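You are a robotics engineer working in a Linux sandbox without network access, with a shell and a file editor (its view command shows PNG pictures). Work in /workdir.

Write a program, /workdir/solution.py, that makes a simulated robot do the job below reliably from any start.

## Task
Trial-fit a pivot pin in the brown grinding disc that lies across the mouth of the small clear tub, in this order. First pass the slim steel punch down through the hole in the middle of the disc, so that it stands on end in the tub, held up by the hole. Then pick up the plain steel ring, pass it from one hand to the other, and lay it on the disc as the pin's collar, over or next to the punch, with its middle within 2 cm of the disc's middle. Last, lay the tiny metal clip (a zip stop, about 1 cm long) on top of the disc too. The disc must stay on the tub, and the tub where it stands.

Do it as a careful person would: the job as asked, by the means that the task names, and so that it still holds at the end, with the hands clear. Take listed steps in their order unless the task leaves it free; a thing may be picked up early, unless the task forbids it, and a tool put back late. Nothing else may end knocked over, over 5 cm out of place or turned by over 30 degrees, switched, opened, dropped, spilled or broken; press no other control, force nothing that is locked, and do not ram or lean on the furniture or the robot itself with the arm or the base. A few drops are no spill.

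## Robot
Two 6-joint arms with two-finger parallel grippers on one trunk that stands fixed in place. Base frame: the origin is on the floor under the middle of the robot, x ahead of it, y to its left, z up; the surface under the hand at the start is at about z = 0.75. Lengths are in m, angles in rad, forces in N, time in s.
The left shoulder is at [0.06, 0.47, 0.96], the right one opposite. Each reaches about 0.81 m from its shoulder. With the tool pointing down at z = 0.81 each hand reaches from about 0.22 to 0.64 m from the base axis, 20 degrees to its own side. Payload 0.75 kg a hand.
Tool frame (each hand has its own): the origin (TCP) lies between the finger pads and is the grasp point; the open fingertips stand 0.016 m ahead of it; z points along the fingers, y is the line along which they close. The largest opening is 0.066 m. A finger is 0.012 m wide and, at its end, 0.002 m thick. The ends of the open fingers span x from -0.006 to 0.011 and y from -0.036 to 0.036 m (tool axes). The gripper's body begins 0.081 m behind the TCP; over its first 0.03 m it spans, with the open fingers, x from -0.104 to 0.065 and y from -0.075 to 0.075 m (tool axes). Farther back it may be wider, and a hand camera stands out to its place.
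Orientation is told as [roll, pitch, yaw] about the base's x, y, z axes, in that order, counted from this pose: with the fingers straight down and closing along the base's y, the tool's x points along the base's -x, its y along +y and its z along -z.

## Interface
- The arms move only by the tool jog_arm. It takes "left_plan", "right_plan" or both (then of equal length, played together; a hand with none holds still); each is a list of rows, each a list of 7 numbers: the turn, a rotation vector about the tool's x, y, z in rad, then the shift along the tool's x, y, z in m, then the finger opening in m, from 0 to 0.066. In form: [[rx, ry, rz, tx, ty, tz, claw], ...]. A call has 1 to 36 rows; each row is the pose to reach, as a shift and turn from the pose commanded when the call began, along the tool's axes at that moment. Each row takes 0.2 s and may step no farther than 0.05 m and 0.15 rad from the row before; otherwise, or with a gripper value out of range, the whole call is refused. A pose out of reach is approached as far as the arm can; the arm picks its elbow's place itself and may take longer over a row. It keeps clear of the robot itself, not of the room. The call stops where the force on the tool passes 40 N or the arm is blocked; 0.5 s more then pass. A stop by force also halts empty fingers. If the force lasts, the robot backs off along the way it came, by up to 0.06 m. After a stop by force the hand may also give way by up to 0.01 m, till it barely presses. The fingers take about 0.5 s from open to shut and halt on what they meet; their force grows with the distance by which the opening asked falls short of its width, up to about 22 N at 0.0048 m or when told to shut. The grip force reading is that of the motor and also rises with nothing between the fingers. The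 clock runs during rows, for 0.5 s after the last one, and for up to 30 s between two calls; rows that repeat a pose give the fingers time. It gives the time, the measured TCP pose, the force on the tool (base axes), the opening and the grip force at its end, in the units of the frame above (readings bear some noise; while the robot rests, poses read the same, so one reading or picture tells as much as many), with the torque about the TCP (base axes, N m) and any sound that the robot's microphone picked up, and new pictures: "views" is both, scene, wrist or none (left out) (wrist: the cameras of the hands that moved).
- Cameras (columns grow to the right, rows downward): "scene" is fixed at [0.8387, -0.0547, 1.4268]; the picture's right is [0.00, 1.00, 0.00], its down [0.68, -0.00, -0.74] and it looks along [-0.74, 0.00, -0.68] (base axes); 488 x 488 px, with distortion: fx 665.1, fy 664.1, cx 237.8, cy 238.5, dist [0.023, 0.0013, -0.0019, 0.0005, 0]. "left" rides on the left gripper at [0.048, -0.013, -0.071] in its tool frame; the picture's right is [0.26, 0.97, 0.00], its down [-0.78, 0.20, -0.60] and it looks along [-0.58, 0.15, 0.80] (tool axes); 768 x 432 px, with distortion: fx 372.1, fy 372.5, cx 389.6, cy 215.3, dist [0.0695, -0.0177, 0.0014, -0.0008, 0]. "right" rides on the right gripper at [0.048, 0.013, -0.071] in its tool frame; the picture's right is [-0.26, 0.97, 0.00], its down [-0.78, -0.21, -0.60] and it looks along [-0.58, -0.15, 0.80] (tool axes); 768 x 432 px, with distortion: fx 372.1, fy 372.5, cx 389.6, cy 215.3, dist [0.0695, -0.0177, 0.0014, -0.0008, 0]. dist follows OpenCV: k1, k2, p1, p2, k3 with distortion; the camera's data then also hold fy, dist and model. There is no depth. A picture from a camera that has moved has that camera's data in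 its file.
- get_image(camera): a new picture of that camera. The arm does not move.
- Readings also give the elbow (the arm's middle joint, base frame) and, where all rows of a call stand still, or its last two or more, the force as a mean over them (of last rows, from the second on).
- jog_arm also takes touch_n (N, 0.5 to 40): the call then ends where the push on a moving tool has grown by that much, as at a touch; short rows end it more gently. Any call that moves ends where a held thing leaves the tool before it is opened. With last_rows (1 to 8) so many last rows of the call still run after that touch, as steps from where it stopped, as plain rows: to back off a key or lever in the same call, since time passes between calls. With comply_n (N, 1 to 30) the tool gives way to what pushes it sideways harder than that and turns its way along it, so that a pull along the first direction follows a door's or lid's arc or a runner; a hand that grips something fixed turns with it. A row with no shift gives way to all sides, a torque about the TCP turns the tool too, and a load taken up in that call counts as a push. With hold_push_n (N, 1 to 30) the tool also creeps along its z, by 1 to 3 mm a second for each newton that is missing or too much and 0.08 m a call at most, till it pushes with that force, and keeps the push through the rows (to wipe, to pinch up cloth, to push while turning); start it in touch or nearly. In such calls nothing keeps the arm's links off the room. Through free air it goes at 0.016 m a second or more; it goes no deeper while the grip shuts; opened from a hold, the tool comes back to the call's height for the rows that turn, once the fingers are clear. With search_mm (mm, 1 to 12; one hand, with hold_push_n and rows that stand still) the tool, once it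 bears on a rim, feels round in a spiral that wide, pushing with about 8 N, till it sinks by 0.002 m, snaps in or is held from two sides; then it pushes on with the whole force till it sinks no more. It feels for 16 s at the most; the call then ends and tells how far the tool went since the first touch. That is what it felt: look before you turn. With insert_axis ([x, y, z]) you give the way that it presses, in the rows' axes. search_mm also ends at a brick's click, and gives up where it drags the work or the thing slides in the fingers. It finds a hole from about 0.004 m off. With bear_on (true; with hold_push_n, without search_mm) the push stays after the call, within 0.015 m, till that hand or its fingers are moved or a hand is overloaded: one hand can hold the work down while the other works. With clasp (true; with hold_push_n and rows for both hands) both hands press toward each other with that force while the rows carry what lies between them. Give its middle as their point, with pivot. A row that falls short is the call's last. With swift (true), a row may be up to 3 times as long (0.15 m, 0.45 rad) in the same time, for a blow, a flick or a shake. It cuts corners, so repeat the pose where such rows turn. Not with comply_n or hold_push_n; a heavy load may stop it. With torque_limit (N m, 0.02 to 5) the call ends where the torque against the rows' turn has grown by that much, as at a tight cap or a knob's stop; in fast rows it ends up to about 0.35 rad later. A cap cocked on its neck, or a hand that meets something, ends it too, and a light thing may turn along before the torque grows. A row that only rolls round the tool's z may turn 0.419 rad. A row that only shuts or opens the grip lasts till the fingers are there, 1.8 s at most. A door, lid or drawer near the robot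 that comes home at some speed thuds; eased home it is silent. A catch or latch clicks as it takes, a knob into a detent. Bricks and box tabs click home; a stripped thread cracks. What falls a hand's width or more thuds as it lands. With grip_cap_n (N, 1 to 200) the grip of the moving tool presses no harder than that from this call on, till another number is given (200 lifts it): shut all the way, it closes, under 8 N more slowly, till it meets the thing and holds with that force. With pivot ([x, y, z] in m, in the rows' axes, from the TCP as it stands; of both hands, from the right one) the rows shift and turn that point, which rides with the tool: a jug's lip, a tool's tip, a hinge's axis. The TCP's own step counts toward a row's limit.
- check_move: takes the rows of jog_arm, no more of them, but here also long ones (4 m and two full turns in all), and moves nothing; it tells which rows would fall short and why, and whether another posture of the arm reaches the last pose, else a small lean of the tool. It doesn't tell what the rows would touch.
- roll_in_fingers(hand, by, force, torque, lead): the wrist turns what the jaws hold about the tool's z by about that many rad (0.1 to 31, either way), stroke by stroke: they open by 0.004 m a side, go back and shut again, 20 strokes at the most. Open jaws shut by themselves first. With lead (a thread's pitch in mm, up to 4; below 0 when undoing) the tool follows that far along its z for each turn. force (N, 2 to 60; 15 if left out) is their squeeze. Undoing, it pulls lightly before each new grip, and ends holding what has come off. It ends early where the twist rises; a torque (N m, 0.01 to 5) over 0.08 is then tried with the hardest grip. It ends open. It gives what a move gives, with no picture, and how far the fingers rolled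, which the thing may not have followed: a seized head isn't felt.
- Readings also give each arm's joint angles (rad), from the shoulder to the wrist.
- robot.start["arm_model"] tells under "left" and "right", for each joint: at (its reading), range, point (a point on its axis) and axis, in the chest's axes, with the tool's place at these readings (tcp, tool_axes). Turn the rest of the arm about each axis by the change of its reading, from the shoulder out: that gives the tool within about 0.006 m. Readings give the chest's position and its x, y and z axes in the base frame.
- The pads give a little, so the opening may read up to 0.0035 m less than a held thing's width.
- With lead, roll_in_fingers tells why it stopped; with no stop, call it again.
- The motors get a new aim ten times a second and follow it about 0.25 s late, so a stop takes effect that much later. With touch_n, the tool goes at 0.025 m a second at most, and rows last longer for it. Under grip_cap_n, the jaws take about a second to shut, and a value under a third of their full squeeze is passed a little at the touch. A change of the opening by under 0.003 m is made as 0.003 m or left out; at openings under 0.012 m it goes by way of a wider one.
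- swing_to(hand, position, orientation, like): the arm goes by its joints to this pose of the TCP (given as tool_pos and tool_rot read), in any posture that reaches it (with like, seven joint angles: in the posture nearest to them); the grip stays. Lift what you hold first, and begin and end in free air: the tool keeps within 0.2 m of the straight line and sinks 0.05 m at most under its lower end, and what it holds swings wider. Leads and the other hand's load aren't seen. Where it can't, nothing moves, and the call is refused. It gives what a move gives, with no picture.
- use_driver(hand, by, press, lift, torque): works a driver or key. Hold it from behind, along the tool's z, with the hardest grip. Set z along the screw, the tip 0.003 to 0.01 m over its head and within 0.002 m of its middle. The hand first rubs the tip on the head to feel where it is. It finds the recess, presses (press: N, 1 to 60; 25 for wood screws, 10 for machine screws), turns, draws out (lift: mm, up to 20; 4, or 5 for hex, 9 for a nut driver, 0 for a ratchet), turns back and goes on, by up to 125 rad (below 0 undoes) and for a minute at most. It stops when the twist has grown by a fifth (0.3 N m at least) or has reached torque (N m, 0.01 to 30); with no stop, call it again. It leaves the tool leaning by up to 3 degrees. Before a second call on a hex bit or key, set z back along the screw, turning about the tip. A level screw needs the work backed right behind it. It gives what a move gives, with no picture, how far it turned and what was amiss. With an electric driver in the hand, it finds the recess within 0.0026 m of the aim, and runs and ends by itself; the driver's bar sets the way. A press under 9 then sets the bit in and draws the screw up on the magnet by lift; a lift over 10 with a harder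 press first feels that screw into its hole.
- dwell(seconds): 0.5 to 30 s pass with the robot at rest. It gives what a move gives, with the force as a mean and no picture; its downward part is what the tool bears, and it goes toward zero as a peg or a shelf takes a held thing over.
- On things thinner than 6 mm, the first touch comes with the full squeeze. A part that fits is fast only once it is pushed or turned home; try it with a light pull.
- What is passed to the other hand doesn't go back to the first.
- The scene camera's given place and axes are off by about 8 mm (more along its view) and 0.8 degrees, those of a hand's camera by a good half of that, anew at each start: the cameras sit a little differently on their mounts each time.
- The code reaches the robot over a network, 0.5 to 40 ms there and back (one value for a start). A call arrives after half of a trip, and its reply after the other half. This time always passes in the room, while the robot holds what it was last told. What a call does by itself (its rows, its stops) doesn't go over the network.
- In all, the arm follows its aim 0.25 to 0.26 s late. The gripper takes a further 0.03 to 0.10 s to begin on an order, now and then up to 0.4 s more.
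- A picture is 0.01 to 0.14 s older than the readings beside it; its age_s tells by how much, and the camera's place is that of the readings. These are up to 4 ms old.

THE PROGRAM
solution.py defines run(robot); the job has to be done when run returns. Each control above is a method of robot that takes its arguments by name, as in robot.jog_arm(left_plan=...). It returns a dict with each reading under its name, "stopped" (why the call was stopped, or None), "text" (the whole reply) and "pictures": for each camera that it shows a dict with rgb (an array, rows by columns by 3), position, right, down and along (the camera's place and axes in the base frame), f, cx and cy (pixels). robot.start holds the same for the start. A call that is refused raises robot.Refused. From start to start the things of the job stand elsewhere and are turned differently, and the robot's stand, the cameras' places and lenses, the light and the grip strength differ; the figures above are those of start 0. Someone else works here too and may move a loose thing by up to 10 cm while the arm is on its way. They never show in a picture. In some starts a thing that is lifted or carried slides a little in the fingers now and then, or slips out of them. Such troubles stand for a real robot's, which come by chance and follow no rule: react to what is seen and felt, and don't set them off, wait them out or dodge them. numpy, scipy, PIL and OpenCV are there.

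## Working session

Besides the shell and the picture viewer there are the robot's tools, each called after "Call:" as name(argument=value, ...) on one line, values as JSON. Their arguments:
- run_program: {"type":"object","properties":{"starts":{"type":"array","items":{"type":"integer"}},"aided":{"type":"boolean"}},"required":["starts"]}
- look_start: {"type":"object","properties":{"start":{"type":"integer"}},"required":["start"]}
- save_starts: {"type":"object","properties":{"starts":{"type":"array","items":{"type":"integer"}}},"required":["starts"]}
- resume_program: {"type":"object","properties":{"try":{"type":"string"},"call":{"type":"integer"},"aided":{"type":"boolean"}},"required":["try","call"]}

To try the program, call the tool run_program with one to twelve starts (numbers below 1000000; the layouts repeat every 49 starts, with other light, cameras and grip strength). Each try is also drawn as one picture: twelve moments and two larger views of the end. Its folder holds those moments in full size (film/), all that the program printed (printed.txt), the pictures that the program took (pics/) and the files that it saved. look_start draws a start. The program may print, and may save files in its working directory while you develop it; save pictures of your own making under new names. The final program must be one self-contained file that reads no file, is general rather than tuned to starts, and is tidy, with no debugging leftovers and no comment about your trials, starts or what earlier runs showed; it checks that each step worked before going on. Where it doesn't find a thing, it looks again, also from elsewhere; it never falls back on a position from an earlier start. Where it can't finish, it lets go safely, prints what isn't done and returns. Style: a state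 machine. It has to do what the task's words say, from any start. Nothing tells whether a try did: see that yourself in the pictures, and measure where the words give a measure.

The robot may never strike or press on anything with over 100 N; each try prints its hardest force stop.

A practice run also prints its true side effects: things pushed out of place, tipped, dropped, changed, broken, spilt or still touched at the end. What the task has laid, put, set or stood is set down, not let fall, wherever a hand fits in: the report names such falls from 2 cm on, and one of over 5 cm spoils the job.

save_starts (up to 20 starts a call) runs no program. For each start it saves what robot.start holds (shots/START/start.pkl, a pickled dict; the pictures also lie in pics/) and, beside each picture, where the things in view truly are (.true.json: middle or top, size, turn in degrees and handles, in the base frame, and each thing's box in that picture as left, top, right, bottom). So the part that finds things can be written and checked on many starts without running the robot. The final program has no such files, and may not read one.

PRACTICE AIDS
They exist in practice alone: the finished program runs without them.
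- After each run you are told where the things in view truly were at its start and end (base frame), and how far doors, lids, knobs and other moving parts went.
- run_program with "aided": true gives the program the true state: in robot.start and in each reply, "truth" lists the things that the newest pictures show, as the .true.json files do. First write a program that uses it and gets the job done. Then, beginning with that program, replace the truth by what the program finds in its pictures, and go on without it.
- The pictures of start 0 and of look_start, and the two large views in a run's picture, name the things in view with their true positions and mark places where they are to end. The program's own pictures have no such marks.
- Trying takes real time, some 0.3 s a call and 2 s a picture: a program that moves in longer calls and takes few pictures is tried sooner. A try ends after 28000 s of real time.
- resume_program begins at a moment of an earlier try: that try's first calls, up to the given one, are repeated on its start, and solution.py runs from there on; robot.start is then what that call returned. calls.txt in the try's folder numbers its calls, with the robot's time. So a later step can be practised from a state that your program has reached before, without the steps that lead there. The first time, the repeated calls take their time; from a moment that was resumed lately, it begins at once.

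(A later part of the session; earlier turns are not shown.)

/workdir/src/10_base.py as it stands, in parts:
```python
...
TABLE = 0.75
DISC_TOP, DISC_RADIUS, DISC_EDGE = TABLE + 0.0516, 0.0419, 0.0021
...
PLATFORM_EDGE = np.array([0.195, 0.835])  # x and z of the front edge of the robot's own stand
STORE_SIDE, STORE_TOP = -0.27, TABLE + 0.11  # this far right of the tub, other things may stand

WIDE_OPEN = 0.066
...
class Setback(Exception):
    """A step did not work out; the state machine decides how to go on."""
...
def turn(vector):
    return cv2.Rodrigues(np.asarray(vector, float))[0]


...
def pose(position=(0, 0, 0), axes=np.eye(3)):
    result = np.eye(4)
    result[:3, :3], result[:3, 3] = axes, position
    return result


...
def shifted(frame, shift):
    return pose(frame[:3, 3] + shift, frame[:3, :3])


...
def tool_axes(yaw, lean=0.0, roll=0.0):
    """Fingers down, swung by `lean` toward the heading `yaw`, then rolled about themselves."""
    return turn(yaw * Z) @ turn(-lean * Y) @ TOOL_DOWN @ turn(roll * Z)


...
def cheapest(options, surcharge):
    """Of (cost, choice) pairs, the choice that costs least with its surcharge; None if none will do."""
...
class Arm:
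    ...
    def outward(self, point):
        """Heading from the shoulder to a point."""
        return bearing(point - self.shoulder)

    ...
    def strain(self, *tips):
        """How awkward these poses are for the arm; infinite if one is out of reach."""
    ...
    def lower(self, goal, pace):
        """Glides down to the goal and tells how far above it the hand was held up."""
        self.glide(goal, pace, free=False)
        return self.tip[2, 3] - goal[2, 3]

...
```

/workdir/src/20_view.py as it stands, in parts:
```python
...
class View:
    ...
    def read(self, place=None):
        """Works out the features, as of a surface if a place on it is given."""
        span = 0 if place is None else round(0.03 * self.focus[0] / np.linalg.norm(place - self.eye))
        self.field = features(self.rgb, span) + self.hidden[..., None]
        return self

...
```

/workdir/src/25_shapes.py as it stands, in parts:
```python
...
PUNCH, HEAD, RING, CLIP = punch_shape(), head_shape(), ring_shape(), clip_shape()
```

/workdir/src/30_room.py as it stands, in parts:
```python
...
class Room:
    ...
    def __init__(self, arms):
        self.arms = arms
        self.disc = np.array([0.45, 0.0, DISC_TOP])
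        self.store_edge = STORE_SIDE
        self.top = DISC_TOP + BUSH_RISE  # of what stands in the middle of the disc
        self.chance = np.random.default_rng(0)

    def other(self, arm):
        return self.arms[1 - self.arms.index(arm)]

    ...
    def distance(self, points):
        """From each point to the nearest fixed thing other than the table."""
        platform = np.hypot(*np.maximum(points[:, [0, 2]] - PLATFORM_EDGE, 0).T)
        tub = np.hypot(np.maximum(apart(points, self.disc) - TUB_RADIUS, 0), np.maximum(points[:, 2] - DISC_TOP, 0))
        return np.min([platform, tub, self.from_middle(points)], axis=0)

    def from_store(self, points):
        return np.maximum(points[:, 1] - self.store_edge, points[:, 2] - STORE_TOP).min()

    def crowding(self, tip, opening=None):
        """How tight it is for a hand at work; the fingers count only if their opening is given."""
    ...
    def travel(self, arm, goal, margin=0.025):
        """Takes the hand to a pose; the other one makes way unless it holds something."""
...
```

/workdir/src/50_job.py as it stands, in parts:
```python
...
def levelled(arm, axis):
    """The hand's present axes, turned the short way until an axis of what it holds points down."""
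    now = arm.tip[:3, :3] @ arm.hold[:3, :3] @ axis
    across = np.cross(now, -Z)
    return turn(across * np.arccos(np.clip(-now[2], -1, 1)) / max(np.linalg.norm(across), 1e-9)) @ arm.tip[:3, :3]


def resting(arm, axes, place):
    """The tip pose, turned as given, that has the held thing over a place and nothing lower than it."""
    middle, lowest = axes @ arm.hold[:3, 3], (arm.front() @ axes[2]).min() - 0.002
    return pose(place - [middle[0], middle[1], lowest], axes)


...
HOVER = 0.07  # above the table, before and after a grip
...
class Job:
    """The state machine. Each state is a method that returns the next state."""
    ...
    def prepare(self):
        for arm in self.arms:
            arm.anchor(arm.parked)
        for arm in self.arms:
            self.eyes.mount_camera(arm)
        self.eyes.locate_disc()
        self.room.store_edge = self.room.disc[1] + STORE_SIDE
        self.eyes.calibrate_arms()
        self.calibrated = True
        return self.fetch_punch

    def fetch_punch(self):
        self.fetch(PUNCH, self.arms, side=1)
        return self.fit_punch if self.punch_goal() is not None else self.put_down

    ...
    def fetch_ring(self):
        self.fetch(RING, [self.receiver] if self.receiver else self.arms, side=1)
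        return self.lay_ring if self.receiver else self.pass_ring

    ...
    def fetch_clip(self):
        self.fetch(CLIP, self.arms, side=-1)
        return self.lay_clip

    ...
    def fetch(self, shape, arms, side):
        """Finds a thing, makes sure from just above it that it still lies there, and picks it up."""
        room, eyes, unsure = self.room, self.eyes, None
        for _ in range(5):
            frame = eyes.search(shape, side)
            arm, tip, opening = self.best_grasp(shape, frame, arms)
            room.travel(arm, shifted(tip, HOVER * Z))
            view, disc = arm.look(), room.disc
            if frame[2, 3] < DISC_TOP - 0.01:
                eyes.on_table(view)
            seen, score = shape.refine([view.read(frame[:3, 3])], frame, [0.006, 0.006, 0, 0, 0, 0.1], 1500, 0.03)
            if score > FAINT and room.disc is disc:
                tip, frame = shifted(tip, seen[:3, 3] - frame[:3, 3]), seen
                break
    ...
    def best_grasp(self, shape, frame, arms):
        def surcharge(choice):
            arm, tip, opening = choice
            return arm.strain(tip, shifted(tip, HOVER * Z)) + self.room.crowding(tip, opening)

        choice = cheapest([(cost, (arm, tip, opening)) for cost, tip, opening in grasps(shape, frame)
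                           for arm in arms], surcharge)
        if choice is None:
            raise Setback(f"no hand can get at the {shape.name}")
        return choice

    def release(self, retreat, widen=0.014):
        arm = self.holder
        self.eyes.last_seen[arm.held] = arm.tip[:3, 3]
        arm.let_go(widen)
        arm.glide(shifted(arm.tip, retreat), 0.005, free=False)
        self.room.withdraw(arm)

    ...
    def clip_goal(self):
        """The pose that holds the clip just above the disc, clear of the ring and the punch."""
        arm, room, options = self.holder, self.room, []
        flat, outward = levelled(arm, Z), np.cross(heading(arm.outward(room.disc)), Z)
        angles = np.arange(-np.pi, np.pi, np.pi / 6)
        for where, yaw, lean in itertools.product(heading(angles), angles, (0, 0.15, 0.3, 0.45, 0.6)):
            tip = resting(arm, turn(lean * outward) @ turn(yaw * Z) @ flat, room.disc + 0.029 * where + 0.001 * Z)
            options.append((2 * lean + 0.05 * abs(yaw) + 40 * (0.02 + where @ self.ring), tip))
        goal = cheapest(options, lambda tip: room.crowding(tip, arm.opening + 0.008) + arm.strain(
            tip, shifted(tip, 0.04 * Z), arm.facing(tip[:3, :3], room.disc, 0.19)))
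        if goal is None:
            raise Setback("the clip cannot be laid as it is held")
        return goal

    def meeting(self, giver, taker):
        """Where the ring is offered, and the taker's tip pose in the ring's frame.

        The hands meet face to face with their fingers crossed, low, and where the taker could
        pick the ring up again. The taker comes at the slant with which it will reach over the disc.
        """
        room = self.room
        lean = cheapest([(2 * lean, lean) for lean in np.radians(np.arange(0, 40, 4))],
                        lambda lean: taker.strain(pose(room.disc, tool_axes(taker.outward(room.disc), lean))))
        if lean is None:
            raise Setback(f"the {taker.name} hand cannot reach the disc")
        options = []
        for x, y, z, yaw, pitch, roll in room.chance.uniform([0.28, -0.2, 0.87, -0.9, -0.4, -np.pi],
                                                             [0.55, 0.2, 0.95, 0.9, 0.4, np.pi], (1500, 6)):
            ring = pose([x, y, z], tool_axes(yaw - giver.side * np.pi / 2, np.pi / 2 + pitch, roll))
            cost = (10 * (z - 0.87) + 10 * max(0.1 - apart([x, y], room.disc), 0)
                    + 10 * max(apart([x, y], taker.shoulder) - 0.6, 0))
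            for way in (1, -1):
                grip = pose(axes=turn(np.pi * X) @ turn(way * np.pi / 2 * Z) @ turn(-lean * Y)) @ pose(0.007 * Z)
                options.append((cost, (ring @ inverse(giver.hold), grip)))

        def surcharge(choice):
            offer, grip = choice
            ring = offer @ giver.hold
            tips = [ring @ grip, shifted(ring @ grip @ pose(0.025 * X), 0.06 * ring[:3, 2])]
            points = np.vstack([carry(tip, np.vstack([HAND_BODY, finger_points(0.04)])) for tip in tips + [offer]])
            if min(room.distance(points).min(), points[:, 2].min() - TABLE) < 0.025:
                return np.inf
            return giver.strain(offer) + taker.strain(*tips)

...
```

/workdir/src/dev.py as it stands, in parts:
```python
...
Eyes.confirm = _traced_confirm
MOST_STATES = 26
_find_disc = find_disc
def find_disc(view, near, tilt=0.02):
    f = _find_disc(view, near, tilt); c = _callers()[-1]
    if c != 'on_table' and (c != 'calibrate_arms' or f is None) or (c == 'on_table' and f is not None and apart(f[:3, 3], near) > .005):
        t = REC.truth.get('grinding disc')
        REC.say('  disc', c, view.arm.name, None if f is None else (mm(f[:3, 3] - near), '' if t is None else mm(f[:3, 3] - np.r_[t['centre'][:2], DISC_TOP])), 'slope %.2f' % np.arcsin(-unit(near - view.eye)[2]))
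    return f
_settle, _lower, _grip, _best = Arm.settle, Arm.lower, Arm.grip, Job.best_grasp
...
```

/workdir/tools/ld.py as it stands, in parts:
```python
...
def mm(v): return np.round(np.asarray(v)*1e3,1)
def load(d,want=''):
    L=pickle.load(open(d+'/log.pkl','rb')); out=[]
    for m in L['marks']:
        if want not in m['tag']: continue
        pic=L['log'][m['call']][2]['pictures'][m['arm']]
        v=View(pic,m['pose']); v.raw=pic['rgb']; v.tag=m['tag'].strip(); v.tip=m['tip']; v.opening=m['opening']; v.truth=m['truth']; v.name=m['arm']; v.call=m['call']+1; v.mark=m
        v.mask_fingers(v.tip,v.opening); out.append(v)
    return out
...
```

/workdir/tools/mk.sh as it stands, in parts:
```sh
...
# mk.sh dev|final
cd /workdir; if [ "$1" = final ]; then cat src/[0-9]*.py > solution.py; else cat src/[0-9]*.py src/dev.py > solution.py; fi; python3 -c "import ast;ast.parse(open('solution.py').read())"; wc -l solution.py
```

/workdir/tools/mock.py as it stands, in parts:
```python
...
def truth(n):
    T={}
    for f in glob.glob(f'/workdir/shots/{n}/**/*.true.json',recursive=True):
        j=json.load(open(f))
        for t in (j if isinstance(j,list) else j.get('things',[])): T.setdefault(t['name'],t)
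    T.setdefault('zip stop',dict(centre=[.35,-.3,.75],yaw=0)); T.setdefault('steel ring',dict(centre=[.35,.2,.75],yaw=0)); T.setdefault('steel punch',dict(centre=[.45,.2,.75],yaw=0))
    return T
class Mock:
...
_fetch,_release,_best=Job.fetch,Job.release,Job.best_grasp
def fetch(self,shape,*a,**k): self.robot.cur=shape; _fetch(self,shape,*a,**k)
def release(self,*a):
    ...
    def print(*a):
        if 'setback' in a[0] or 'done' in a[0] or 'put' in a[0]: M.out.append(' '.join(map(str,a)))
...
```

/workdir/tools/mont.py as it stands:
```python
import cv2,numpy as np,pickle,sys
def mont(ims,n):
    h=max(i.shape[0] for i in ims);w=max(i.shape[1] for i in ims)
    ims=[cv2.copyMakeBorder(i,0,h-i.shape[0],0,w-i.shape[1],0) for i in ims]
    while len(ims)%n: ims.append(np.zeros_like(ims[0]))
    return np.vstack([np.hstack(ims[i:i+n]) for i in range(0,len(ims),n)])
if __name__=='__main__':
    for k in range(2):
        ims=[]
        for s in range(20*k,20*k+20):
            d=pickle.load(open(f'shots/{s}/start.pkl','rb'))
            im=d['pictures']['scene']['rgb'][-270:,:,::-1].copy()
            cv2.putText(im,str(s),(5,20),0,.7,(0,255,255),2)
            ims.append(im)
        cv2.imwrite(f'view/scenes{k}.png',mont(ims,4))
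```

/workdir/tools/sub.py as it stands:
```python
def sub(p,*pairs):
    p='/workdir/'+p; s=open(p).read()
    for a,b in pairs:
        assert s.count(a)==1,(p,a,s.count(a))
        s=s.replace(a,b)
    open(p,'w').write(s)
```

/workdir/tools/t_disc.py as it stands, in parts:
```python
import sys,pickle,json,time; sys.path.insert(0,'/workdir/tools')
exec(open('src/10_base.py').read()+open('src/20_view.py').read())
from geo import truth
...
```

```bash
cd /workdir && python3 - <<'E'
exec(open('tools/sub.py').read())
sub('src/10_base.py',
("""STORE_SIDE, STORE_TOP = -0.27, TABLE + 0.11  # this far right of the tub, other things may stand
""","""# Other things stand this far to the right of the tub and this far ahead, up to this height.
STORE_SIDE, STORE_AHEAD, STORE_TOP = -0.27, 0.73, TABLE + 0.135
"""))
sub('src/30_room.py',
("""        return np.maximum(points[:, 1] - self.store_edge, points[:, 2] - STORE_TOP).min()
""","""        x, y, z = points.T
        return np.maximum(np.minimum(y - self.store_edge, STORE_AHEAD - x), z - STORE_TOP).min()
"""))
sub('src/50_job.py',
("self.fetch(PUNCH, self.arms, side=1)","self.fetch(PUNCH, {arm: 0 for arm in self.arms}, side=1)"),
("""        self.fetch(RING, [self.receiver] if self.receiver else self.arms, side=1)
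""","""        givers = {arm: 8 * self.slant(self.room.other(arm)) for arm in self.arms}
        self.fetch(RING, {self.receiver: 0} if self.receiver else givers, side=1)
"""),
("self.fetch(CLIP, self.arms, side=-1)","self.fetch(CLIP, {arm: 4 * self.slant(arm) for arm in self.arms}, side=-1)"),
('''        """Finds a thing, makes sure from just above it that it still lies there, and picks it up."""
''','''        """Finds a thing, makes sure from just above it that it still lies there, and picks it up.

        `arms` tells which arms may do so, and what speaks against each.
        """
'''),
("""        choice = cheapest([(cost, (arm, tip, opening)) for cost""","""        choice = cheapest([(cost + arms[arm], (arm, tip, opening)) for cost"""),
("""        room = self.room
        lean = cheapest([(2 * lean, lean) for lean in np.radians(np.arange(0, 40, 4))],
                        lambda lean: taker.strain(pose(room.disc, tool_axes(taker.outward(room.disc), lean))))
        if lean is None:
            raise Setback(f"the {taker.name} hand cannot reach the disc")
        options = []
""","""        room, lean, options = self.room, self.slant(taker), []
"""),
("""            if min(room.distance(points).min(), points[:, 2].min() - TABLE) < 0.025:""",
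"""            if min(room.distance(points).min(), points[:, 2].min() - TABLE, room.from_store(points) + 0.02) < 0.025:"""),
("""    def meeting(self, giver, taker):""","""    def slant(self, arm):
        \"\"\"How far the fingers should lean for the arm to reach over the disc.\"\"\"
        disc = self.room.disc
        return min(np.radians(np.arange(64, -1, -4)),
                   key=lambda lean: 2 * lean + arm.strain(pose(disc, tool_axes(arm.outward(disc), lean))))

    def meeting(self, giver, taker):"""),
("(0, 0.15, 0.3, 0.45, 0.6)):","(0, 0.15, 0.3, 0.45, 0.6, 0.8)):"))
sub('src/dev.py',("MOST_STATES = 26\n","""MOST_STATES = 26
REVERSE = False
_fetch = Job.fetch
def _dev_fetch(self, shape, arms, side):
    if REVERSE and shape is RING and len(arms) == 2: arms = {self.arms[0]: 30, self.arms[1]: 0}
    return _fetch(self, shape, arms, side)
Job.fetch = _dev_fetch
"""))
sub('tools/mock.py',("def fetch(self,shape,*a,**k): self.robot.cur=shape; _fetch(self,shape,*a,**k)","def fetch(self,shape,arms,side):\n    self.robot.cur=shape\n    if os.environ.get('REV') and shape is RING and len(arms)==2: arms={self.arms[0]:30,self.arms[1]:0}\n    _fetch(self,shape,arms,side)"))
E
(REV=1 python3 tools/mock.py 0 4 5 8 9 10 11 12 13 14 > /tmp/m1.txt 2>&1 & python3 tools/mock.py 5 6 7 23 31 33 15 16 17 18 > /tmp/m2.txt 2>&1; wait); cat /tmp/m1.txt /tmp/m2.txt
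```

```text
0 [punch l lean 20 s0.0 c0.0] l:0.0 [ring l lean 0 s0.0 c0.0] r:0.0 [clip r lean 20 s0.0 c0.2] r:0.0 all done | t 409 calls 120 looks 46 cpu 30
4 [punch l lean 16 s0.2 c0.1] l:0.2 [ring l lean 4 s0.0 c0.0] r:0.0 [clip r lean 0 s0.0 c0.0] r:0.0 all done | t 441 calls 121 looks 46 cpu 31
5 [punch l lean 20 s0.0 c0.0] l:0.0 [ring l lean 0 s0.0 c0.0] r:0.1 [clip r lean 20 s0.0 c0.1] r:0.0 all done | t 456 calls 127 looks 45 cpu 26
8 [punch l lean 20 s0.0 c0.0] l:0.0 [ring l lean 16 s0.0 c0.0] r:0.1 [clip r lean 0 s0.1 c1.1] r:0.0 all done | t 429 calls 120 looks 46 cpu 34
9 [punch l lean 0 s0.0 c0.0] put down l:0.0 [punch l lean 20 s0.0 c0.0] l:0.1 [ring l lean 8 s0.0 c0.0] r:0.2 [clip r lean 36 s0.0 c0.0] r:0.0 all done | t 542 calls 156 looks 53 cpu 37
10 [punch l lean 0 s0.0 c0.0] put down l:0.0 [punch l lean 16 s0.0 c0.0] l:0.0 [ring l lean 4 s0.0 c0.0] r:0.1 [clip r lean 0 s0.0 c0.0] r:0.0 all done | t 513 calls 150 looks 53 cpu 33
11 [punch r lean 16 s0.1 c0.5] r:0.0 [ring l lean 12 s0.0 c0.0] r:0.1 [clip r lean 0 s0.0 c1.1] r:0.0 all done | t 438 calls 123 looks 45 cpu 30
12 [punch l lean 20 s0.0 c0.0] l:0.1 [ring l lean 8 s0.0 c0.0] r:0.0 [clip r lean 0 s0.0 c0.0] r:0.0 all done | t 442 calls 123 looks 46 cpu 23
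13 [punch l lean 12 s0.0 c0.0] put down l:0.0 [punch l lean 20 s0.0 c0.0] l:0.0 [ring l lean 32 s0.0 c0.0] r:0.2 [clip r lean 0 s0.0 c0.0] r:0.0 all done | t 536 calls 154 looks 52 cpu 27
14 [punch l lean 16 s0.0 c0.0] l:0.1 [ring l lean 24 s0.0 c0.0] r:0.0 [clip r lean 4 s0.0 c0.0] r:0.0 all done | t 439 calls 122 looks 45 cpu 22
5 [punch l lean 20 s0.0 c0.0] l:0.0 [ring l lean 0 s0.0 c0.0] r:0.1 [clip r lean 20 s0.0 c0.1] r:0.0 all done | t 456 calls 127 looks 45 cpu 25
6 [punch l lean 12 s0.0 c0.2] l:0.0 [ring l lean 0 s0.0 c0.0] r:0.1 [clip r lean 0 s0.0 c0.3] r:0.0 all done | t 443 calls 123 looks 46 cpu 27
7 [punch l lean 20 s0.3 c0.0] l:0.2 [ring l lean 8 s0.0 c0.0] r:0.2 [clip r lean 8 s0.0 c0.0] r:0.0 all done | t 488 calls 131 looks 47 cpu 32
23 [punch l lean 20 s0.0 c0.0] l:0.1 [ring l lean 8 s0.0 c0.0] r:0.1 [clip r lean 36 s0.3 c0.3] r:0.0 all done | t 456 calls 129 looks 47 cpu 30
31 [punch l lean 12 s0.0 c0.3] l:0.0 [ring l lean 0 s0.0 c0.0] r:0.1 [clip r lean 32 s0.2 c0.3] r:0.0 all done | t 439 calls 123 looks 45 cpu 28
33 [punch l lean 25 s0.0 c0.0] l:0.0 [ring l lean 4 s0.1 c0.0] r:0.1 [clip r lean 0 s0.0 c0.3] r:0.0 all done | t 456 calls 127 looks 46 cpu 30
15 [punch l lean 12 s0.2 c0.0] l:0.0 [ring l lean 24 s0.0 c0.0] r:0.0 [clip r lean 8 s0.0 c0.0] r:0.0 all done | t 413 calls 119 looks 45 cpu 27
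16 [punch l lean 20 s0.0 c0.0] l:0.0 [ring l lean 0 s0.0 c0.0] r:0.0 [clip r lean 0 s0.0 c1.7] r:0.0 all done | t 456 calls 127 looks 49 cpu 29
17 [punch l lean 12 s0.0 c0.2] l:0.1 [ring l lean 0 s0.0 c0.0] r:0.0 [clip r lean 0 s0.0 c1.1] r:0.0 all done | t 457 calls 125 looks 45 cpu 21
18 [punch l lean 20 s0.1 c0.0] l:0.1 [ring l lean 12 s0.0 c0.0] r:0.2 [clip r lean 24 s0.0 c0.0] r:0.0 all done | t 439 calls 122 looks 45 cpu 20
```

```bash
cd /workdir && python3 - <<'E'
exec(open('tools/sub.py').read())
sub('src/10_base.py',
("""# Other things stand this far to the right of the tub and this far ahead, up to this height.
STORE_SIDE, STORE_AHEAD, STORE_TOP = -0.27, 0.73, TABLE + 0.135
""","""# Room left for the other things on the table: from this far right of the tub, or this far ahead, so high.
STORES = ((0.26, 0.73, TABLE + 0.08), (0.35, 0.78, TABLE + 0.135))
"""))
sub('src/30_room.py',
("""        return np.maximum(np.minimum(y - self.store_edge, STORE_AHEAD - x), z - STORE_TOP).min()
""","""        return min(np.maximum(np.minimum(y - self.home[1] + right, ahead - x), z - top).min()
                   for right, ahead, top in STORES)
"""),
("""        self.disc = np.array([0.45, 0.0, DISC_TOP])
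        self.store_edge = STORE_SIDE
""","""        self.disc = self.home = np.array([0.45, 0.0, DISC_TOP])  # where it is, and where it was first seen
"""))
sub('src/50_job.py',("        self.room.store_edge = self.room.disc[1] + STORE_SIDE\n","        self.room.home = self.room.disc\n"))
sub('src/dev.py',("""def _dev_fetch(self, shape, arms, side):
    if REVERSE and shape is RING and len(arms) == 2: arms = {self.arms[0]: 30, self.arms[1]: 0}
""","""def _dev_fetch(self, shape, arms, side):
    if REVERSE and shape is RING and len(arms) == 2:
        if not hasattr(self, 'moved'):
            _fetch(self, shape, {self.arms[0]: 0}, side); self.moved = True; arm = self.holder
            place = np.array([0.29, 0.04, TABLE])
            goal = cheapest([(0, resting(arm, turn(y * Z) @ levelled(arm, Z), place)) for y in np.arange(0, 6.3, .3)], lambda t: arm.strain(t, shifted(t, HOVER * Z)) + self.room.crowding(t, .03))
            self.room.travel(arm, shifted(goal, HOVER * Z)); arm.lower(goal, .004); self.release(HOVER * Z)
        arms = {self.arms[0]: 30, self.arms[1]: 0}
"""),("REVERSE = False","REVERSE = True"))
E
cat > /tmp/t.py <<'E'
import sys; sys.argv=['x']
exec(open('/workdir/tools/mock.py').read())
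for n in range(40):
    T=truth(n); d=np.array(T['grinding disc']['centre'][:2]); builtins.print(n,np.int32(d*100),*[np.int32(np.round(100*(np.array(T[k]['centre'][:2])-d))) for k in('steel punch','steel ring','zip stop')],end=' | ' if n%3<2 else '\n')
E
python3 /tmp/t.py; tools/mk.sh dev
```

```text
0 [38 -6] [-8 17] [ 3 17] [  3 -21] | 1 [ 36 -11] [ 2 14] [11 21] [ 10 -13] | 2 [49 -6] [-6 25] [10 31] [  1 -16]
3 [37 -6] [ 5 20] [13 25] [ 14 -23] | 4 [ 45 -11] [-8 25] [ 2 22] [ -6 -11] | 5 [47 -1] [-6 24] [ 2 16] [ 8 -9]
6 [41  1] [-4 19] [ 8 30] [  9 -18] | 7 [53 -6] [-9 27] [ 4 29] [ -7 -18] | 8 [41 -6] [ 6 22] [15 23] [  9 -30]
9 [51 -6] [-5 22] [ 6 29] [ 16 -20] | 10 [44 -1] [ 3 14] [11 25] [-10 -15] | 11 [44 -6] [-9 12] [ 7 16] [ 12 -25]
12 [41 -9] [ 1 26] [ 6 16] [ -6 -16] | 13 [42 -6] [11 22] [18 17] [ -4 -15] | 14 [43 -6] [-2 22] [15 21] [  4 -20]
15 [37 -6] [ 8 20] [18 15] [ 19 -14] | 16 [37 -6] [ 3 30] [12 20] [  9 -30] | 17 [47 -6] [-12  16] [ 3 24] [  3 -26]
18 [45 -6] [ 2 27] [ 6 16] [14 -9] | 19 [37 -6] [-1 28] [17 28] [-10 -18] | 20 [41 -9] [-9 25] [ 5 22] [  9 -12]
21 [46 -6] [-8 14] [ 5 18] [ 10 -11] | 22 [41 -6] [-2 29] [ 9 25] [ -4 -12] | 23 [50 -6] [-3 15] [ 6 27] [ 17 -14]
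24 [44 -6] [-2 28] [ 3 27] [-10 -24] | 25 [37 -6] [ 0 24] [14 24] [  0 -27] | 26 [41  1] [ 9 14] [12 25] [ 14 -19]
27 [42 -6] [ 1 25] [ 4 14] [-6 -7] | 28 [ 38 -11] [ 2 24] [13 14] [-10 -14] | 29 [44 -1] [-7 19] [ 4 28] [ -9 -29]
30 [ 48 -11] [ 2 15] [ 8 17] [ 2 -7] | 31 [43 -1] [-8 20] [ 3 18] [17 -9] | 32 [48 -6] [ 4 25] [11 19] [ 16 -20]
33 [52 -1] [ 2 14] [ 5 26] [-10 -19] | 34 [48 -6] [ 4 26] [ 6 21] [  8 -13] | 35 [46 -8] [ 1 26] [ 8 27] [  7 -24]
36 [45 -6] [ 3 25] [10 29] [12 -9] | 37 [41 -3] [-5 16] [ 7 23] [ 15 -20] | 38 [45 -6] [-5 20] [ 7 15] [-3 -8]
39 [46 -1] [-2 30] [ 6 25] [ 9 -8] | 1690 solution.py
```

Call:
run_program(starts=[4,16,17,33], aided=true)

```text
start 4: the program ran to its end; ended at 622 s after 218 calls; force stops 0; side effects: none; picture: runs/013_start4/film.png
truly, at the start (base frame, m): steel punch middle [0.375, 0.139, 0.754], turned 146.0 degrees; small lidded tub middle [0.453, -0.11, 0.774], turned -90.0 degrees; steel ring middle [0.474, 0.108, 0.752], turned 74.0 degrees; grinding disc middle [0.453, -0.11, 0.8], turned -90.0 degrees; zip stop middle [0.388, -0.22, 0.751], turned -80.0 degrees; lid middle [0.523, -0.53, 0.847], turned -90.0 degrees; lid middle [0.373, -0.52, 0.758], turned -90.0 degrees; parts jar middle [0.523, -0.53, 0.797], turned -90.0 degrees; left lid clip middle [0.683, -0.388, 0.798], turned to -0.0 degrees (shut 0.0, open 100.0)
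truly, at the end (base frame, m): steel punch middle [0.453, -0.108, 0.786], turned 62.0 degrees; small lidded tub middle [0.453, -0.11, 0.774], turned -90.0 degrees; steel ring middle [0.454, -0.107, 0.804], turned 56.0 degrees; grinding disc middle [0.453, -0.11, 0.8], turned -90.0 degrees; zip stop middle [0.453, -0.14, 0.803], turned -78.0 degrees; lid middle [0.523, -0.53, 0.847], turned -90.0 degrees; lid middle [0.373, -0.52, 0.758], turned -90.0 degrees; parts jar middle [0.523, -0.53, 0.797], turned -90.0 degrees; lid middle [0.683, -0.475, 0.809], turned -90.0 degrees; left lid clip middle [0.683, -0.388, 0.798], turned to -0.0 degrees (shut 0.0, open 100.0)
truly, parts that move: left lid clip turns from 0 (shut) to 100 (open) degrees: -0 at the start, -0 to -0 on the way, -0 at the end
[104] setback: the left arm was stopped: stopped in row 36 (left hand): the held thing left the tool; the commanded pose is now the measured one
[218] all done
calls 218 looks 52 time 622.3 cpu 46

start 16: the program ran to its end; ended at 1756 s after 503 calls; force stops 0; side effects: steel ring on the floor; steel ring was dropped, not set down; picture: runs/013_start16/film.png
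truly, at the start (base frame, m): steel punch middle [0.408, 0.235, 0.754], turned 51.0 degrees; small lidded tub middle [0.373, -0.06, 0.774], turned -90.0 degrees; steel ring middle [0.49, 0.135, 0.752], turned 61.0 degrees; grinding disc middle [0.373, -0.06, 0.8], turned -90.0 degrees; zip stop middle [0.465, -0.356, 0.751], turned -175.0 degrees; lid middle [0.443, -0.48, 0.847], turned -90.0 degrees; left lid clip middle [0.603, -0.338, 0.798], turned to -0.0 degrees (shut 0.0, open 100.0)
truly, at the end (base frame, m): steel punch middle [0.374, -0.058, 0.786], turned 39.0 degrees; small lidded tub middle [0.373, -0.06, 0.774], turned -90.0 degrees; grinding disc middle [0.373, -0.06, 0.8], turned -90.0 degrees; zip stop middle [0.465, -0.356, 0.751], turned -175.0 degrees; lid middle [0.443, -0.48, 0.847], turned -90.0 degrees; lid middle [0.293, -0.47, 0.758], turned -90.0 degrees; parts jar middle [0.443, -0.48, 0.797], turned -90.0 degrees; lid middle [0.603, -0.425, 0.809], turned -90.0 degrees; left lid clip middle [0.603, -0.338, 0.798], turned to -0.0 degrees (shut 0.0, open 100.0); right lid clip middle [0.603, -0.512, 0.798], turned to -0.0 degrees (shut 0.0, open 100.0); clip-lid box middle [0.603, -0.425, 0.78], turned -90.0 degrees
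truly, parts that move: left lid clip turns from 0 (shut) to 100 (open) degrees: -0 at the start, -0 to -0 on the way, -0 at the end; right lid clip turns from 0 (shut) to 100 (open) degrees: -0 at the start, -0 to -0 on the way, -0 at the end; stapler arm turns from 0 (shut) to 9 (open) degrees: -0 at the start, -0 to -0 on the way, -0 at the end
[103] setback: the left arm was stopped: stopped in row 36 (left hand): the held thing left the tool; the commanded pose is now the measured one
[165] setback: the ring is not to be found
[221] setback: the ring is not to be found
[276] setback: the ring is not to be found
[331] setback: the ring is not to be found
[389] setback: the ring is not to be found
[446] setback: the ring is not to be found
[502] setback: the ring is not to be found
[503] not done: ring, clip
calls 503 looks 182 time 1755.9 cpu 181

start 17: the program ran to its end; ended at 546 s after 208 calls; force stops 0; side effects: none; picture: runs/013_start17/film.png
truly, at the start (base frame, m): steel punch middle [0.352, 0.103, 0.754], turned -46.0 degrees; small lidded tub middle [0.475, -0.06, 0.774], turned -90.0 degrees; steel ring middle [0.503, 0.177, 0.752], turned -32.0 degrees; grinding disc middle [0.475, -0.06, 0.8], turned -90.0 degrees; zip stop middle [0.506, -0.318, 0.751], turned -84.0 degrees
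truly, at the end (base frame, m): steel punch middle [0.475, -0.057, 0.786], turned 84.0 degrees; small lidded tub middle [0.475, -0.06, 0.774], turned -90.0 degrees; steel ring middle [0.472, -0.055, 0.804], turned -33.0 degrees; grinding disc middle [0.477, -0.059, 0.8], turned -91.0 degrees; zip stop middle [0.477, -0.088, 0.803], turned -83.0 degrees; lid middle [0.395, -0.47, 0.758], turned -90.0 degrees; lid middle [0.545, -0.48, 0.847], turned -90.0 degrees; parts jar middle [0.545, -0.48, 0.797], turned -90.0 degrees
truly, parts that move: left lid clip turns from 0 (shut) to 100 (open) degrees: -0 at the start, -0 to -0 on the way, -0 at the end
[208] all done
calls 208 looks 48 time 546.2 cpu 41

start 33: the program ran to its end; ended at 662 s after 251 calls; force stops 1, the hardest at 50 N; side effects: steel ring on the floor; steel ring was dropped, not set down; picture: runs/013_start33/film.png
truly, at the start (base frame, m): steel punch middle [0.545, 0.13, 0.754], turned 170.0 degrees; small lidded tub middle [0.528, -0.01, 0.774], turned -90.0 degrees; steel ring middle [0.575, 0.246, 0.752], turned 98.0 degrees; grinding disc middle [0.528, -0.01, 0.8], turned -90.0 degrees; zip stop middle [0.43, -0.205, 0.751], turned -169.0 degrees; lid middle [0.448, -0.42, 0.758], turned -90.0 degrees
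truly, at the end (base frame, m): steel punch middle [0.528, -0.008, 0.786], turned 78.0 degrees; small lidded tub middle [0.528, -0.01, 0.774], turned -90.0 degrees; grinding disc middle [0.528, -0.01, 0.8], turned -90.0 degrees; zip stop middle [0.43, -0.205, 0.751], turned -169.0 degrees; lid middle [0.448, -0.42, 0.758], turned -90.0 degrees; lid middle [0.598, -0.43, 0.847], turned -90.0 degrees; parts jar middle [0.598, -0.43, 0.797], turned -90.0 degrees
truly, parts that move: left lid clip turns from 0 (shut) to 100 (open) degrees: -0 at the start, -0 to -0 on the way, -0 at the end
[166] setback: the ring is not to be found
[184] setback: row 15 steps farther than a row can; nothing moved
[205] setback: row 2 steps farther than a row can; nothing moved
[212] setback: the left arm was stopped: stopped in row 4 (left hand): the force on the tool passed its limit at 50 N (the readings are from after the stop) (hand on the robot's body); the commanded pose is now the measured one
[214] setback: row 1 steps farther than a row can; nothing moved
[223] setback: row 13 steps farther than a row can; nothing moved
[226] setback: row 24 steps farther than a row can; nothing moved
[229] setback: row 17 steps farther than a row can; nothing moved
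[232] setback: row 10 steps farther than a row can; nothing moved
[247] setback: row 1 steps farther than a row can; nothing moved
[248] setback: row 1 steps farther than a row can; nothing moved
[249] setback: row 1 steps farther than a row can; nothing moved
[250] setback: row 1 steps farther than a row can; nothing moved
[251] setback: row 1 steps farther than a row can; nothing moved
[251] not done: ring, clip
calls 251 looks 62 time 660.6 cpu 59
```

```bash
cd /workdir; grep -v "settle" runs/013_start33/trace.txt | cut -c1-170 | sed -n 22,100p;  grep -v "settle" runs/013_start16/trace.txt | cut -c1-170 | sed -n 22,40p
```

```text
 83   234 == fetch ring
 86   246   cands ring [440. 200.] ['0.19', '0.16', '0.13', '0.12']
 88   253   cands ring [620. 260.] ['0.97*', '0.12', '0.10', '0.08']
 92   261   confirm ring [582.5 244.1] (array([584.7, 246.5, 751.6]), 'yaw 176') err [ 9.7  0.5 -0.4] true yaw 98.0
 92   261   grasp left z [ 0.13 -0.04 -0.99] x [-0.94  0.31 -0.14] open 0.038 strain 0.03 crowd 0.00
 94   265   fetch ring 0.79 at [583.5 245.6 751.6] moved [1.2 0.9 0. ] [0.  0.  0.5] err [ 8.5 -0.4 -0.4]
100   275   lower left [ 1.7 -0.4  3.1] [-0.4 -0.5  0.1] [6.0, -2.7, 11.8]
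102   278   shut left 21.3 tip [585.3 245.2 752.7] drift [ 0.2 -0.1  0.1]
106   296 TRUTH steel ring [0.283, 0.041, 0.82] -> [0.284, 0.041, 0.749] -56.0 1
106   296   lower left [-0.8  1.2 -2.5] [ 0.4  0.2 -0. ] [-4.2, 5.9, 5.6]
107   297 TRUTH steel ring [0.284, 0.041, 0.749] -> [0.284, 0.04, 0.088] -56.0 0
108   301 TRUTH steel ring [0.284, 0.04, 0.088] -> [0.284, 0.04, 0.002] -56.0 0
112   307   cands ring [300.  40.] ['0.14', '0.14', '0.12', '0.12']
116   321   cands ring [320. -40.] ['0.18', '0.14', '0.13', '0.11']
119   331   cands ring [320. 160.] ['0.20', '0.18', '0.18', '0.17']
121   339   cands ring [580. 240.] ['0.07', '0.05', '0.05', '0.04']
123   347   cands ring [360. 300.] ['0.20', '0.20', '0.12', '0.11']
126   358   cands ring [500.  60.] ['0.12', '0.10', '0.09', '0.07']
129   370   cands ring [320. -80.] ['0.23', '0.16', '0.16', '0.14']
132   381   cands ring [580. 360.] ['0.16', '0.14', '0.07', '0.02']
134   388   cands ring [300. 140.] ['0.18', '0.13', '0.11', '0.06']
136   395   cands ring [280. 380.] ['0.13', '0.12', '0.12', '0.10']
139   408   cands ring [600.  60.] ['0.10', '0.08', '0.05', '0.00']
141   414   cands ring [600. 500.] ['0.18', '0.08', '0.08', '0.08']
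143   420   cands ring [540.  60.] ['0.14', '0.11', '0.11', '0.11']
146   432   cands ring [ 540. -240.] ['0.17', '0.15', '0.13', '0.09']
149   446   cands ring [760. 320.] ['0.11', '0.11', '0.10', '0.06']
152   457   disc on_table right (array([-3.5, -3.8,  1.4]), array([ 3.8, -2.8,  1.9])) slope 0.34
152   457   cands ring [ 340. -280.] ['0.17', '0.15', '0.13', '0.12']
155   468   cands ring [480.  20.] ['0.09', '0.07', '0.07', '0.06']
158   478   cands ring [260. 500.] ['0.17', '0.16', '0.15', '0.14']
162   487   cands ring [ 660. -340.] ['0.17', '0.11', '0.10', '0.04']
166   495   cands ring [600. -20.] ['0.19', '0.14', '0.12', '0.07']
166   495 == setback: the ring is not to be found
166   495 == recover
166   495 == inspect
170   502   disc study_disc right (array([-0.3, -0.7, -0.5]), array([ 7.1,  0.3, -0. ])) slope 0.57
174   511   disc study_disc right (array([0. , 0.4, 0.7]), array([7.1, 0.6, 0.6])) slope 0.56
174   511   punch_head head of the punch 0.47 at [535.7  -4.9 818.1] moved [-0.1  4.8  0.6] [ 0.   1.1 -5.1] err [ 7.7  3.1 32.1]
174   511 == fetch ring
178   523   cands ring [300.  40.] ['0.18', '0.17', '0.13', '0.09']
180   526   cands ring [300.  40.] ['0.05', '0.05', '0.02', '0.01']
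183   529   cands ring [300.  40.] ['0.05', '0.04', '0.02', '0.00']
184   529 == setback: row 15 steps farther than a row can; nothing moved
184   529 == recover
184   529 == inspect
190   547   disc study_disc right (array([ 0.1, -0.3,  0.4]), array([ 7.2, -0.1,  0.3])) slope 0.55
198   568   disc study_disc right (array([-0.2,  0.8,  0.3]), array([7. , 0.7, 0.7])) slope 0.55
198   568   punch_head head of the punch 0.47 at [535.7  -5.2 818.5] moved [-0.1  4.9  0.5] [ 0.  -0.1 -3.5] err [ 7.7  2.8 32.5]
198   568 == fetch ring
201   577   cands ring [300.  40.] ['0.00', '0.00', '0.00', '0.00']
204   581   cands ring [300.  40.] ['0.00', '0.00', '0.00', '0.00']
205   581 == setback: row 2 steps farther than a row can; nothing moved
205   581 == recover
205   581 == inspect
211   602   disc study_disc right (array([ 0.3,  0.1, -0. ]), array([7.4, 0. , 0.3])) slope 0.55
212   604 == setback: the left arm was stopped: stopped in row 4 (left hand): the force on the tool passed its limit at 50 N (the readings are from after the stop) (hand 
212   604 == recover
213   605 == inspect
214   605 == setback: row 1 steps farther than a row can; nothing moved
214   605 == recover
214   605 == inspect
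220   614   disc study_disc right (array([-0. ,  0.1, -0.1]), array([7.4, 0.2, 0.2])) slope 0.55
223   618 == setback: row 13 steps farther than a row can; nothing moved
223   618 == recover
223   618 == inspect
226   623 == setback: row 24 steps farther than a row can; nothing moved
226   623 == recover
226   623 == inspect
229   626 == setback: row 17 steps farther than a row can; nothing moved
229   626 == recover
229   626 == inspect
232   630 == setback: row 10 steps farther than a row can; nothing moved
232   630 == recover
232   630 == inspect
238   641   disc study_disc right (array([-0.1,  0.6,  0.3]), array([7.3, 0.7, 0.5])) slope 0.58
245   653   disc study_disc right (array([ 0.1, -0.7, -0.1]), array([ 7.4, -0. ,  0.4])) slope 0.53
245   653   punch_head head of the punch 0.47 at [535.8  -4.4 818.9] moved [-0.3  4.9  0.5] [ 0.  -0.8 -2.9] err [ 7.8  3.6 32.9]
245   653 == fetch ring
 87   242   cands ring [440. 180.] ['0.90*', '0.11', '0.08', '0.08']
 91   252   confirm ring [488.  134.4] (array([488.6, 135.4, 751.6]), 'yaw -178') err [-1.4  0.4 -0.4] true yaw 61.0
 91   252   grasp left z [ 0.  0. -1.] x [0.95 0.31 0.  ] open 0.038 strain 0.02 crowd 0.00
 93   256   fetch ring 0.84 at [486.8 137.  751.6] moved [ 1.8 -1.7  0. ] [0.  0.  0.4] err [-3.2  2.  -0.4]
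 99   265   lower left [-0.4  1.4  2.4] [0.1 0.2 0.1] [-17.6, 14.1, 6.2]
101   268 TRUTH steel ring [0.49, 0.135, 0.752] -> [0.489, 0.137, 0.752] 60.0 1
101   268   shut left 21.3 tip [486.5 138.5 751.5] drift [-0.2  0.3  0.1]
103   280 TRUTH steel ring [0.489, 0.137, 0.839] -> [0.189, -0.204, 0.011] 165.0 111
103   280 == setback: the left arm was stopped: stopped in row 36 (left hand): the held thing left the tool; the commanded pose is now the measured one
103   280 == recover
104   282 TRUTH steel ring [0.189, -0.204, 0.011] -> [0.19, -0.195, 0.002] 158.0 180
104   282   shut left 0.0 tip [292.8  40.9 823.8] drift [-0.   0.2  0. ]
108   288 == inspect
111   301   disc study_disc right (array([-0.2, -0.3, -0.1]), array([-2.4,  1.2,  0.1])) slope 0.53
113   309   disc study_disc right (array([0.7, 0.1, 0.1]), array([-1.7,  1.3,  0.2])) slope 0.55
113   309   punch_head head of the punch 0.42 at [373.9 -55.2 818.4] moved [-0.1  3.7  3.3] [ 0.   3.7 -2.9] err [-0.1  2.8 32.4]
113   309 == fetch ring
117   324   cands ring [300.  40.] ['0.20', '0.12', '0.12', '0.09']
119   330   cands ring [360. 100.] ['0.21', '0.12', '0.12', '0.11']
```

View /workdir/runs/013_start33/film.png

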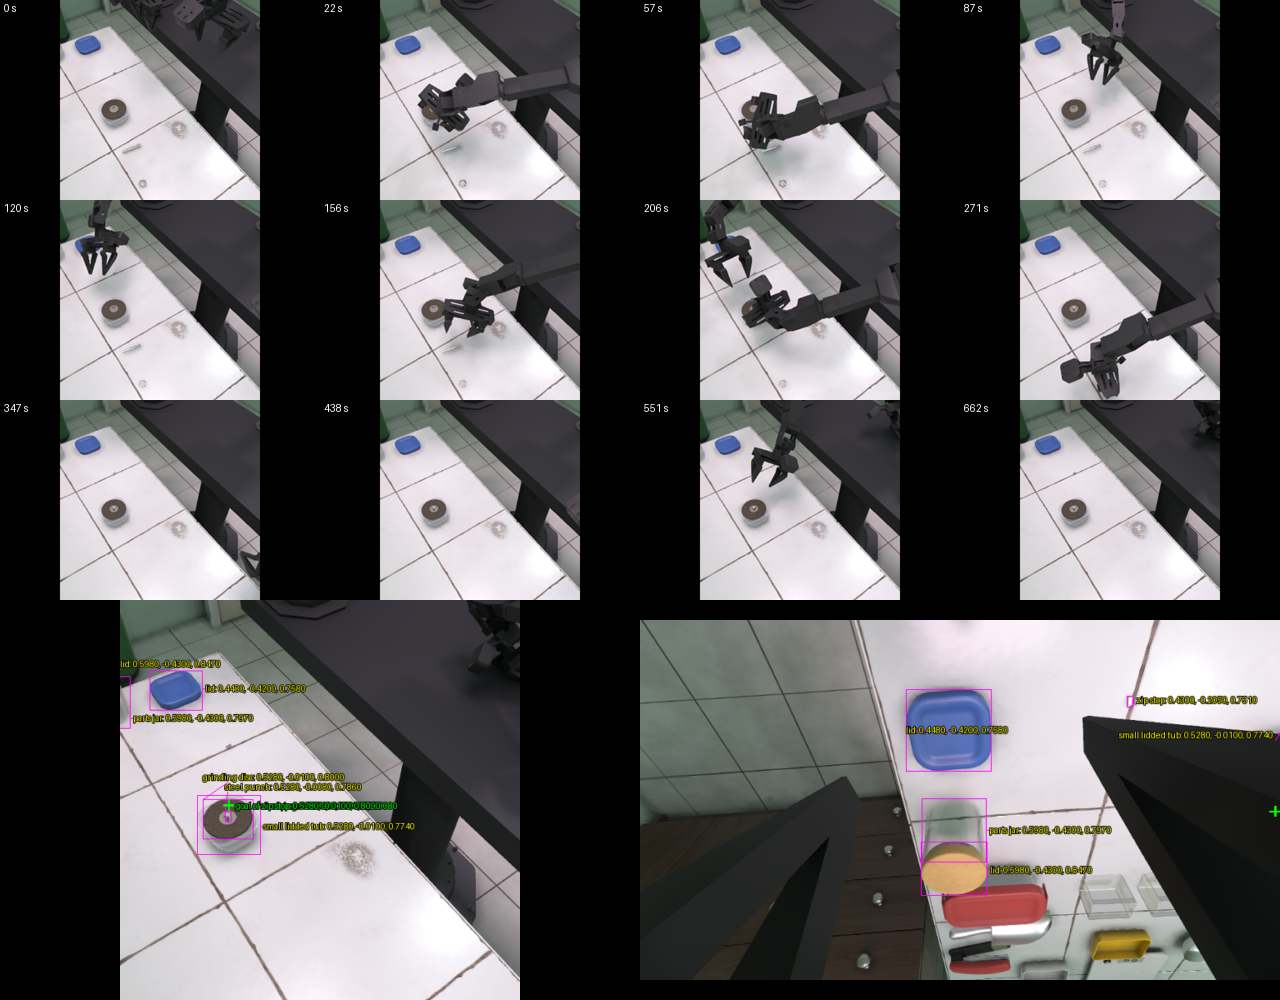

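```bash
cd /workdir && cat > /tmp/t.py <<'E'
exec(open('/workdir/tools/ld.py').read())
for d,a,b in (('012_start2',99,107),('012_start4',98,104),('013_start4',99,106),('013_start16',99,105)):
    L=pickle.load(open(f'runs/{d}/log.pkl','rb')); print(d)
    for i in range(a-1,b):
        n,kw,r=L['log'][i]
        if n!='jog_arm': continue
        t=[t for t in r.get('truth',[]) if t['name']=='steel ring']
        rows=list(kw.values())[0]
        print(' ',i+1,len(rows),'t %.1f'%r['time'],mm(r['left_tool_pos']),np.array(r['left_tool_rot']),mm(r['left_opening']),r['left_gripper_force'],(t[0]['centre'],t[0].get('tilt')) if t else None,(r['stopped'] or '')[:20], [l for l in r['text'].split('\n') if 'sound' in l or 'thud' in l])
E
python3 /tmp/t.py; python3 - <<'E'
import pickle
L=pickle.load(open('/workdir/runs/013_start16/log.pkl','rb')); print(L['log'][102][2]['text'][:1200])
E
```

```text
012_start2
  99 3 t 277.2 [600.  246.5 840.1] [-0.07 -0.23 -0.25] 38.0 0.1 ([0.598, 0.246, 0.752], 0)  []
  100 10 t 279.8 [596.1 250.4 774.6] [-0.07 -0.21 -0.23] 38.0 0.0 ([0.598, 0.246, 0.752], 0)  []
  101 3 t 280.9 [600.1 248.5 778.9] [-0.07 -0.23 -0.24] 38.0 0.0 ([0.598, 0.246, 0.752], 0)  []
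  102 8 t 283.0 [601.3 247.1 769.8] [-0.07 -0.23 -0.24] 38.0 0.1 ([0.598, 0.246, 0.752], 0)  []
  103 2 t 284.0 [601.7 247.  770.3] [-0.07 -0.23 -0.24] 38.0 0.1 ([0.598, 0.246, 0.752], 0)  []
  104 8 t 286.1 [602.  246.9 770.7] [-0.07 -0.23 -0.24] 21.5 32.8 ([0.598, 0.246, 0.753], 0)  []
  105 17 t 289.3 [601.5 246.8 826.5] [-0.07 -0.23 -0.25] 0.0 25.5 ([0.588, 0.21, 0.752], 0) stopped in row 11 (l []
  106 5 t 290.8 [601.7 246.7 826.8] [-0.07 -0.23 -0.25] 0.0 25.9 ([0.588, 0.21, 0.752], 0)  []
  107 3 t 292.1 [601.6 246.5 826.8] [-0.07 -0.23 -0.25] 14.0 0.1 ([0.588, 0.21, 0.752], 0)  []
012_start4
  98 8 t 281.1 [471.1 108.2 764.6] [-0.04 -0.02  1.53] 38.5 1.3 ([0.474, 0.108, 0.752], 0)  []
  99 2 t 282.0 [471.4 108.3 764.9] [-0.04 -0.02  1.53] 38.0 0.0 ([0.474, 0.108, 0.752], 0)  []
  100 8 t 284.4 [471.7 108.2 764.4] [-0.04 -0.02  1.53] 21.5 30.7 ([0.474, 0.108, 0.752], 0)  []
  101 17 t 288.3 [471.9 109.1 849.6] [-0.04 -0.02  1.54] 21.5 31.1 ([0.474, 0.109, 0.837], 0)  []
  102 31 t 293.9 [375.2 -44.4 856.7] [0.45 0.52 1.97] 0.0 24.1 ([0.388, -0.057, 0.752], 180) stopped in row 12 (l ['heard: thud']
  103 5 t 295.4 [375.3 -44.5 856.9] [0.45 0.52 1.97] 0.0 24.3 ([0.388, -0.057, 0.752], 180)  []
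  104 3 t 296.7 [375.6 -44.2 856.6] [0.45 0.52 1.97] 14.0 0.0 ([0.388, -0.057, 0.752], 180)  []
013_start4
  99 10 t 290.8 [467.5 101.9 772.1] [-0.01  0.04 -2.87] 37.7 0.1 ([0.474, 0.108, 0.752], 0)  []
  100 8 t 292.9 [467.8 101.9 764.5] [-0.01  0.04 -2.87] 37.5 0.2 ([0.474, 0.108, 0.752], 0)  []
  101 2 t 293.8 [466.5 102.6 764.7] [-0.01  0.04 -2.87] 37.7 0.0 ([0.474, 0.108, 0.752], 0)  []
  102 8 t 296.1 [466.9 102.4 765.2] [-0.01  0.04 -2.87] 21.5 30.6 ([0.474, 0.108, 0.753], 0)  []
  103 17 t 300.1 [465.9 103.8 849.3] [-0.02  0.04 -2.87] 21.5 30.9 ([0.472, 0.11, 0.836], 1)  []
  104 36 t 308.2 [293.8  31.5 835.9] [-0.   -0.04 -0.19] 0.0 23.9 ([0.315, 0.082, 0.752], 0) stopped in row 36 (l []
  105 5 t 309.7 [293.7  31.6 835.8] [-0.   -0.04 -0.19] 0.0 23.8 ([0.315, 0.082, 0.752], 0)  []
  106 3 t 311.1 [293.7  31.7 835.7] [-0.   -0.04 -0.19] 14.0 0.0 ([0.315, 0.082, 0.752], 0)  []
013_start16
  99 8 t 265.1 [484.9 132.4 766.6] [ 0.02  0.   -2.79] 37.5 0.0 ([0.49, 0.135, 0.752], 0)  []
  100 2 t 266.0 [485.2 132.1 766.7] [ 0.03  0.   -2.79] 38.1 0.1 ([0.49, 0.135, 0.752], 0)  []
  101 8 t 268.4 [485.  132.4 766.8] [ 0.02  0.   -2.79] 21.3 21.3 ([0.489, 0.137, 0.752], 1)  []
  102 17 t 272.3 [484.5 133.4 854.1] [ 0.03  0.   -2.79] 21.3 20.5 ([0.489, 0.137, 0.839], 1)  []
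  103 36 t 280.4 [296.1  35.1 839.6] [-0.03 -0.01 -0.13] 0.0 16.6 ([0.189, -0.204, 0.011], 111) stopped in row 36 (l ['heard: thud']
  104 5 t 282.0 [296.1  35.3 839.6] [-0.03 -0.01 -0.13] 0.0 16.5 ([0.19, -0.195, 0.002], 180)  []
  105 3 t 283.3 [296.6  35.5 839.4] [-0.03 -0.02 -0.13] 14.0 0.0 ([0.19, -0.195, 0.002], 180)  []
time: 280.4
left_tool_pos: [0.2961, 0.0351, 0.8396]
left_tool_rot: [-0.03, -0.014, -0.133]
left_wrist_force: [1.6, -3.8, 1.3]
left_wrist_torque: [0.29, 0.06, 0.02]
left_opening: 0.0
left_gripper_force: 16.6
left_joint angles: [1.072, 0.606, 0.0, 1.426, 0.007, 1.079, 0.935]
left_elbow: [0.1651, 0.2772, 1.1729]
right_tool_pos: [0.3201, -0.4006, 1.0509]
right_tool_rot: [-0.003, -0.018, 0.246]
right_wrist_force: [1.5, 1.1, 2.9]
right_wrist_torque: [-0.16, 0.38, -0.05]
right_opening: 0.0659
right_gripper_force: 0.1
right_joint angles: [0.264, -0.307, 0.0, 1.922, -0.003, 1.51, 0.017]
right_elbow: [0.0271, -0.479, 1.264]
left joints allow a turn about the tool's z of: [4.014, -2.094]
chest position: [-0.0, -0.0001, 0.96]
chest axes: [[1.0, 0.0, 0.0], [0.0, 1.0, 0.0], [0.0, 0.0, 1.0]]
heard: thud
stopped in row 36 (left hand): the held thing left the tool; the commanded pose is now the measured one
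```

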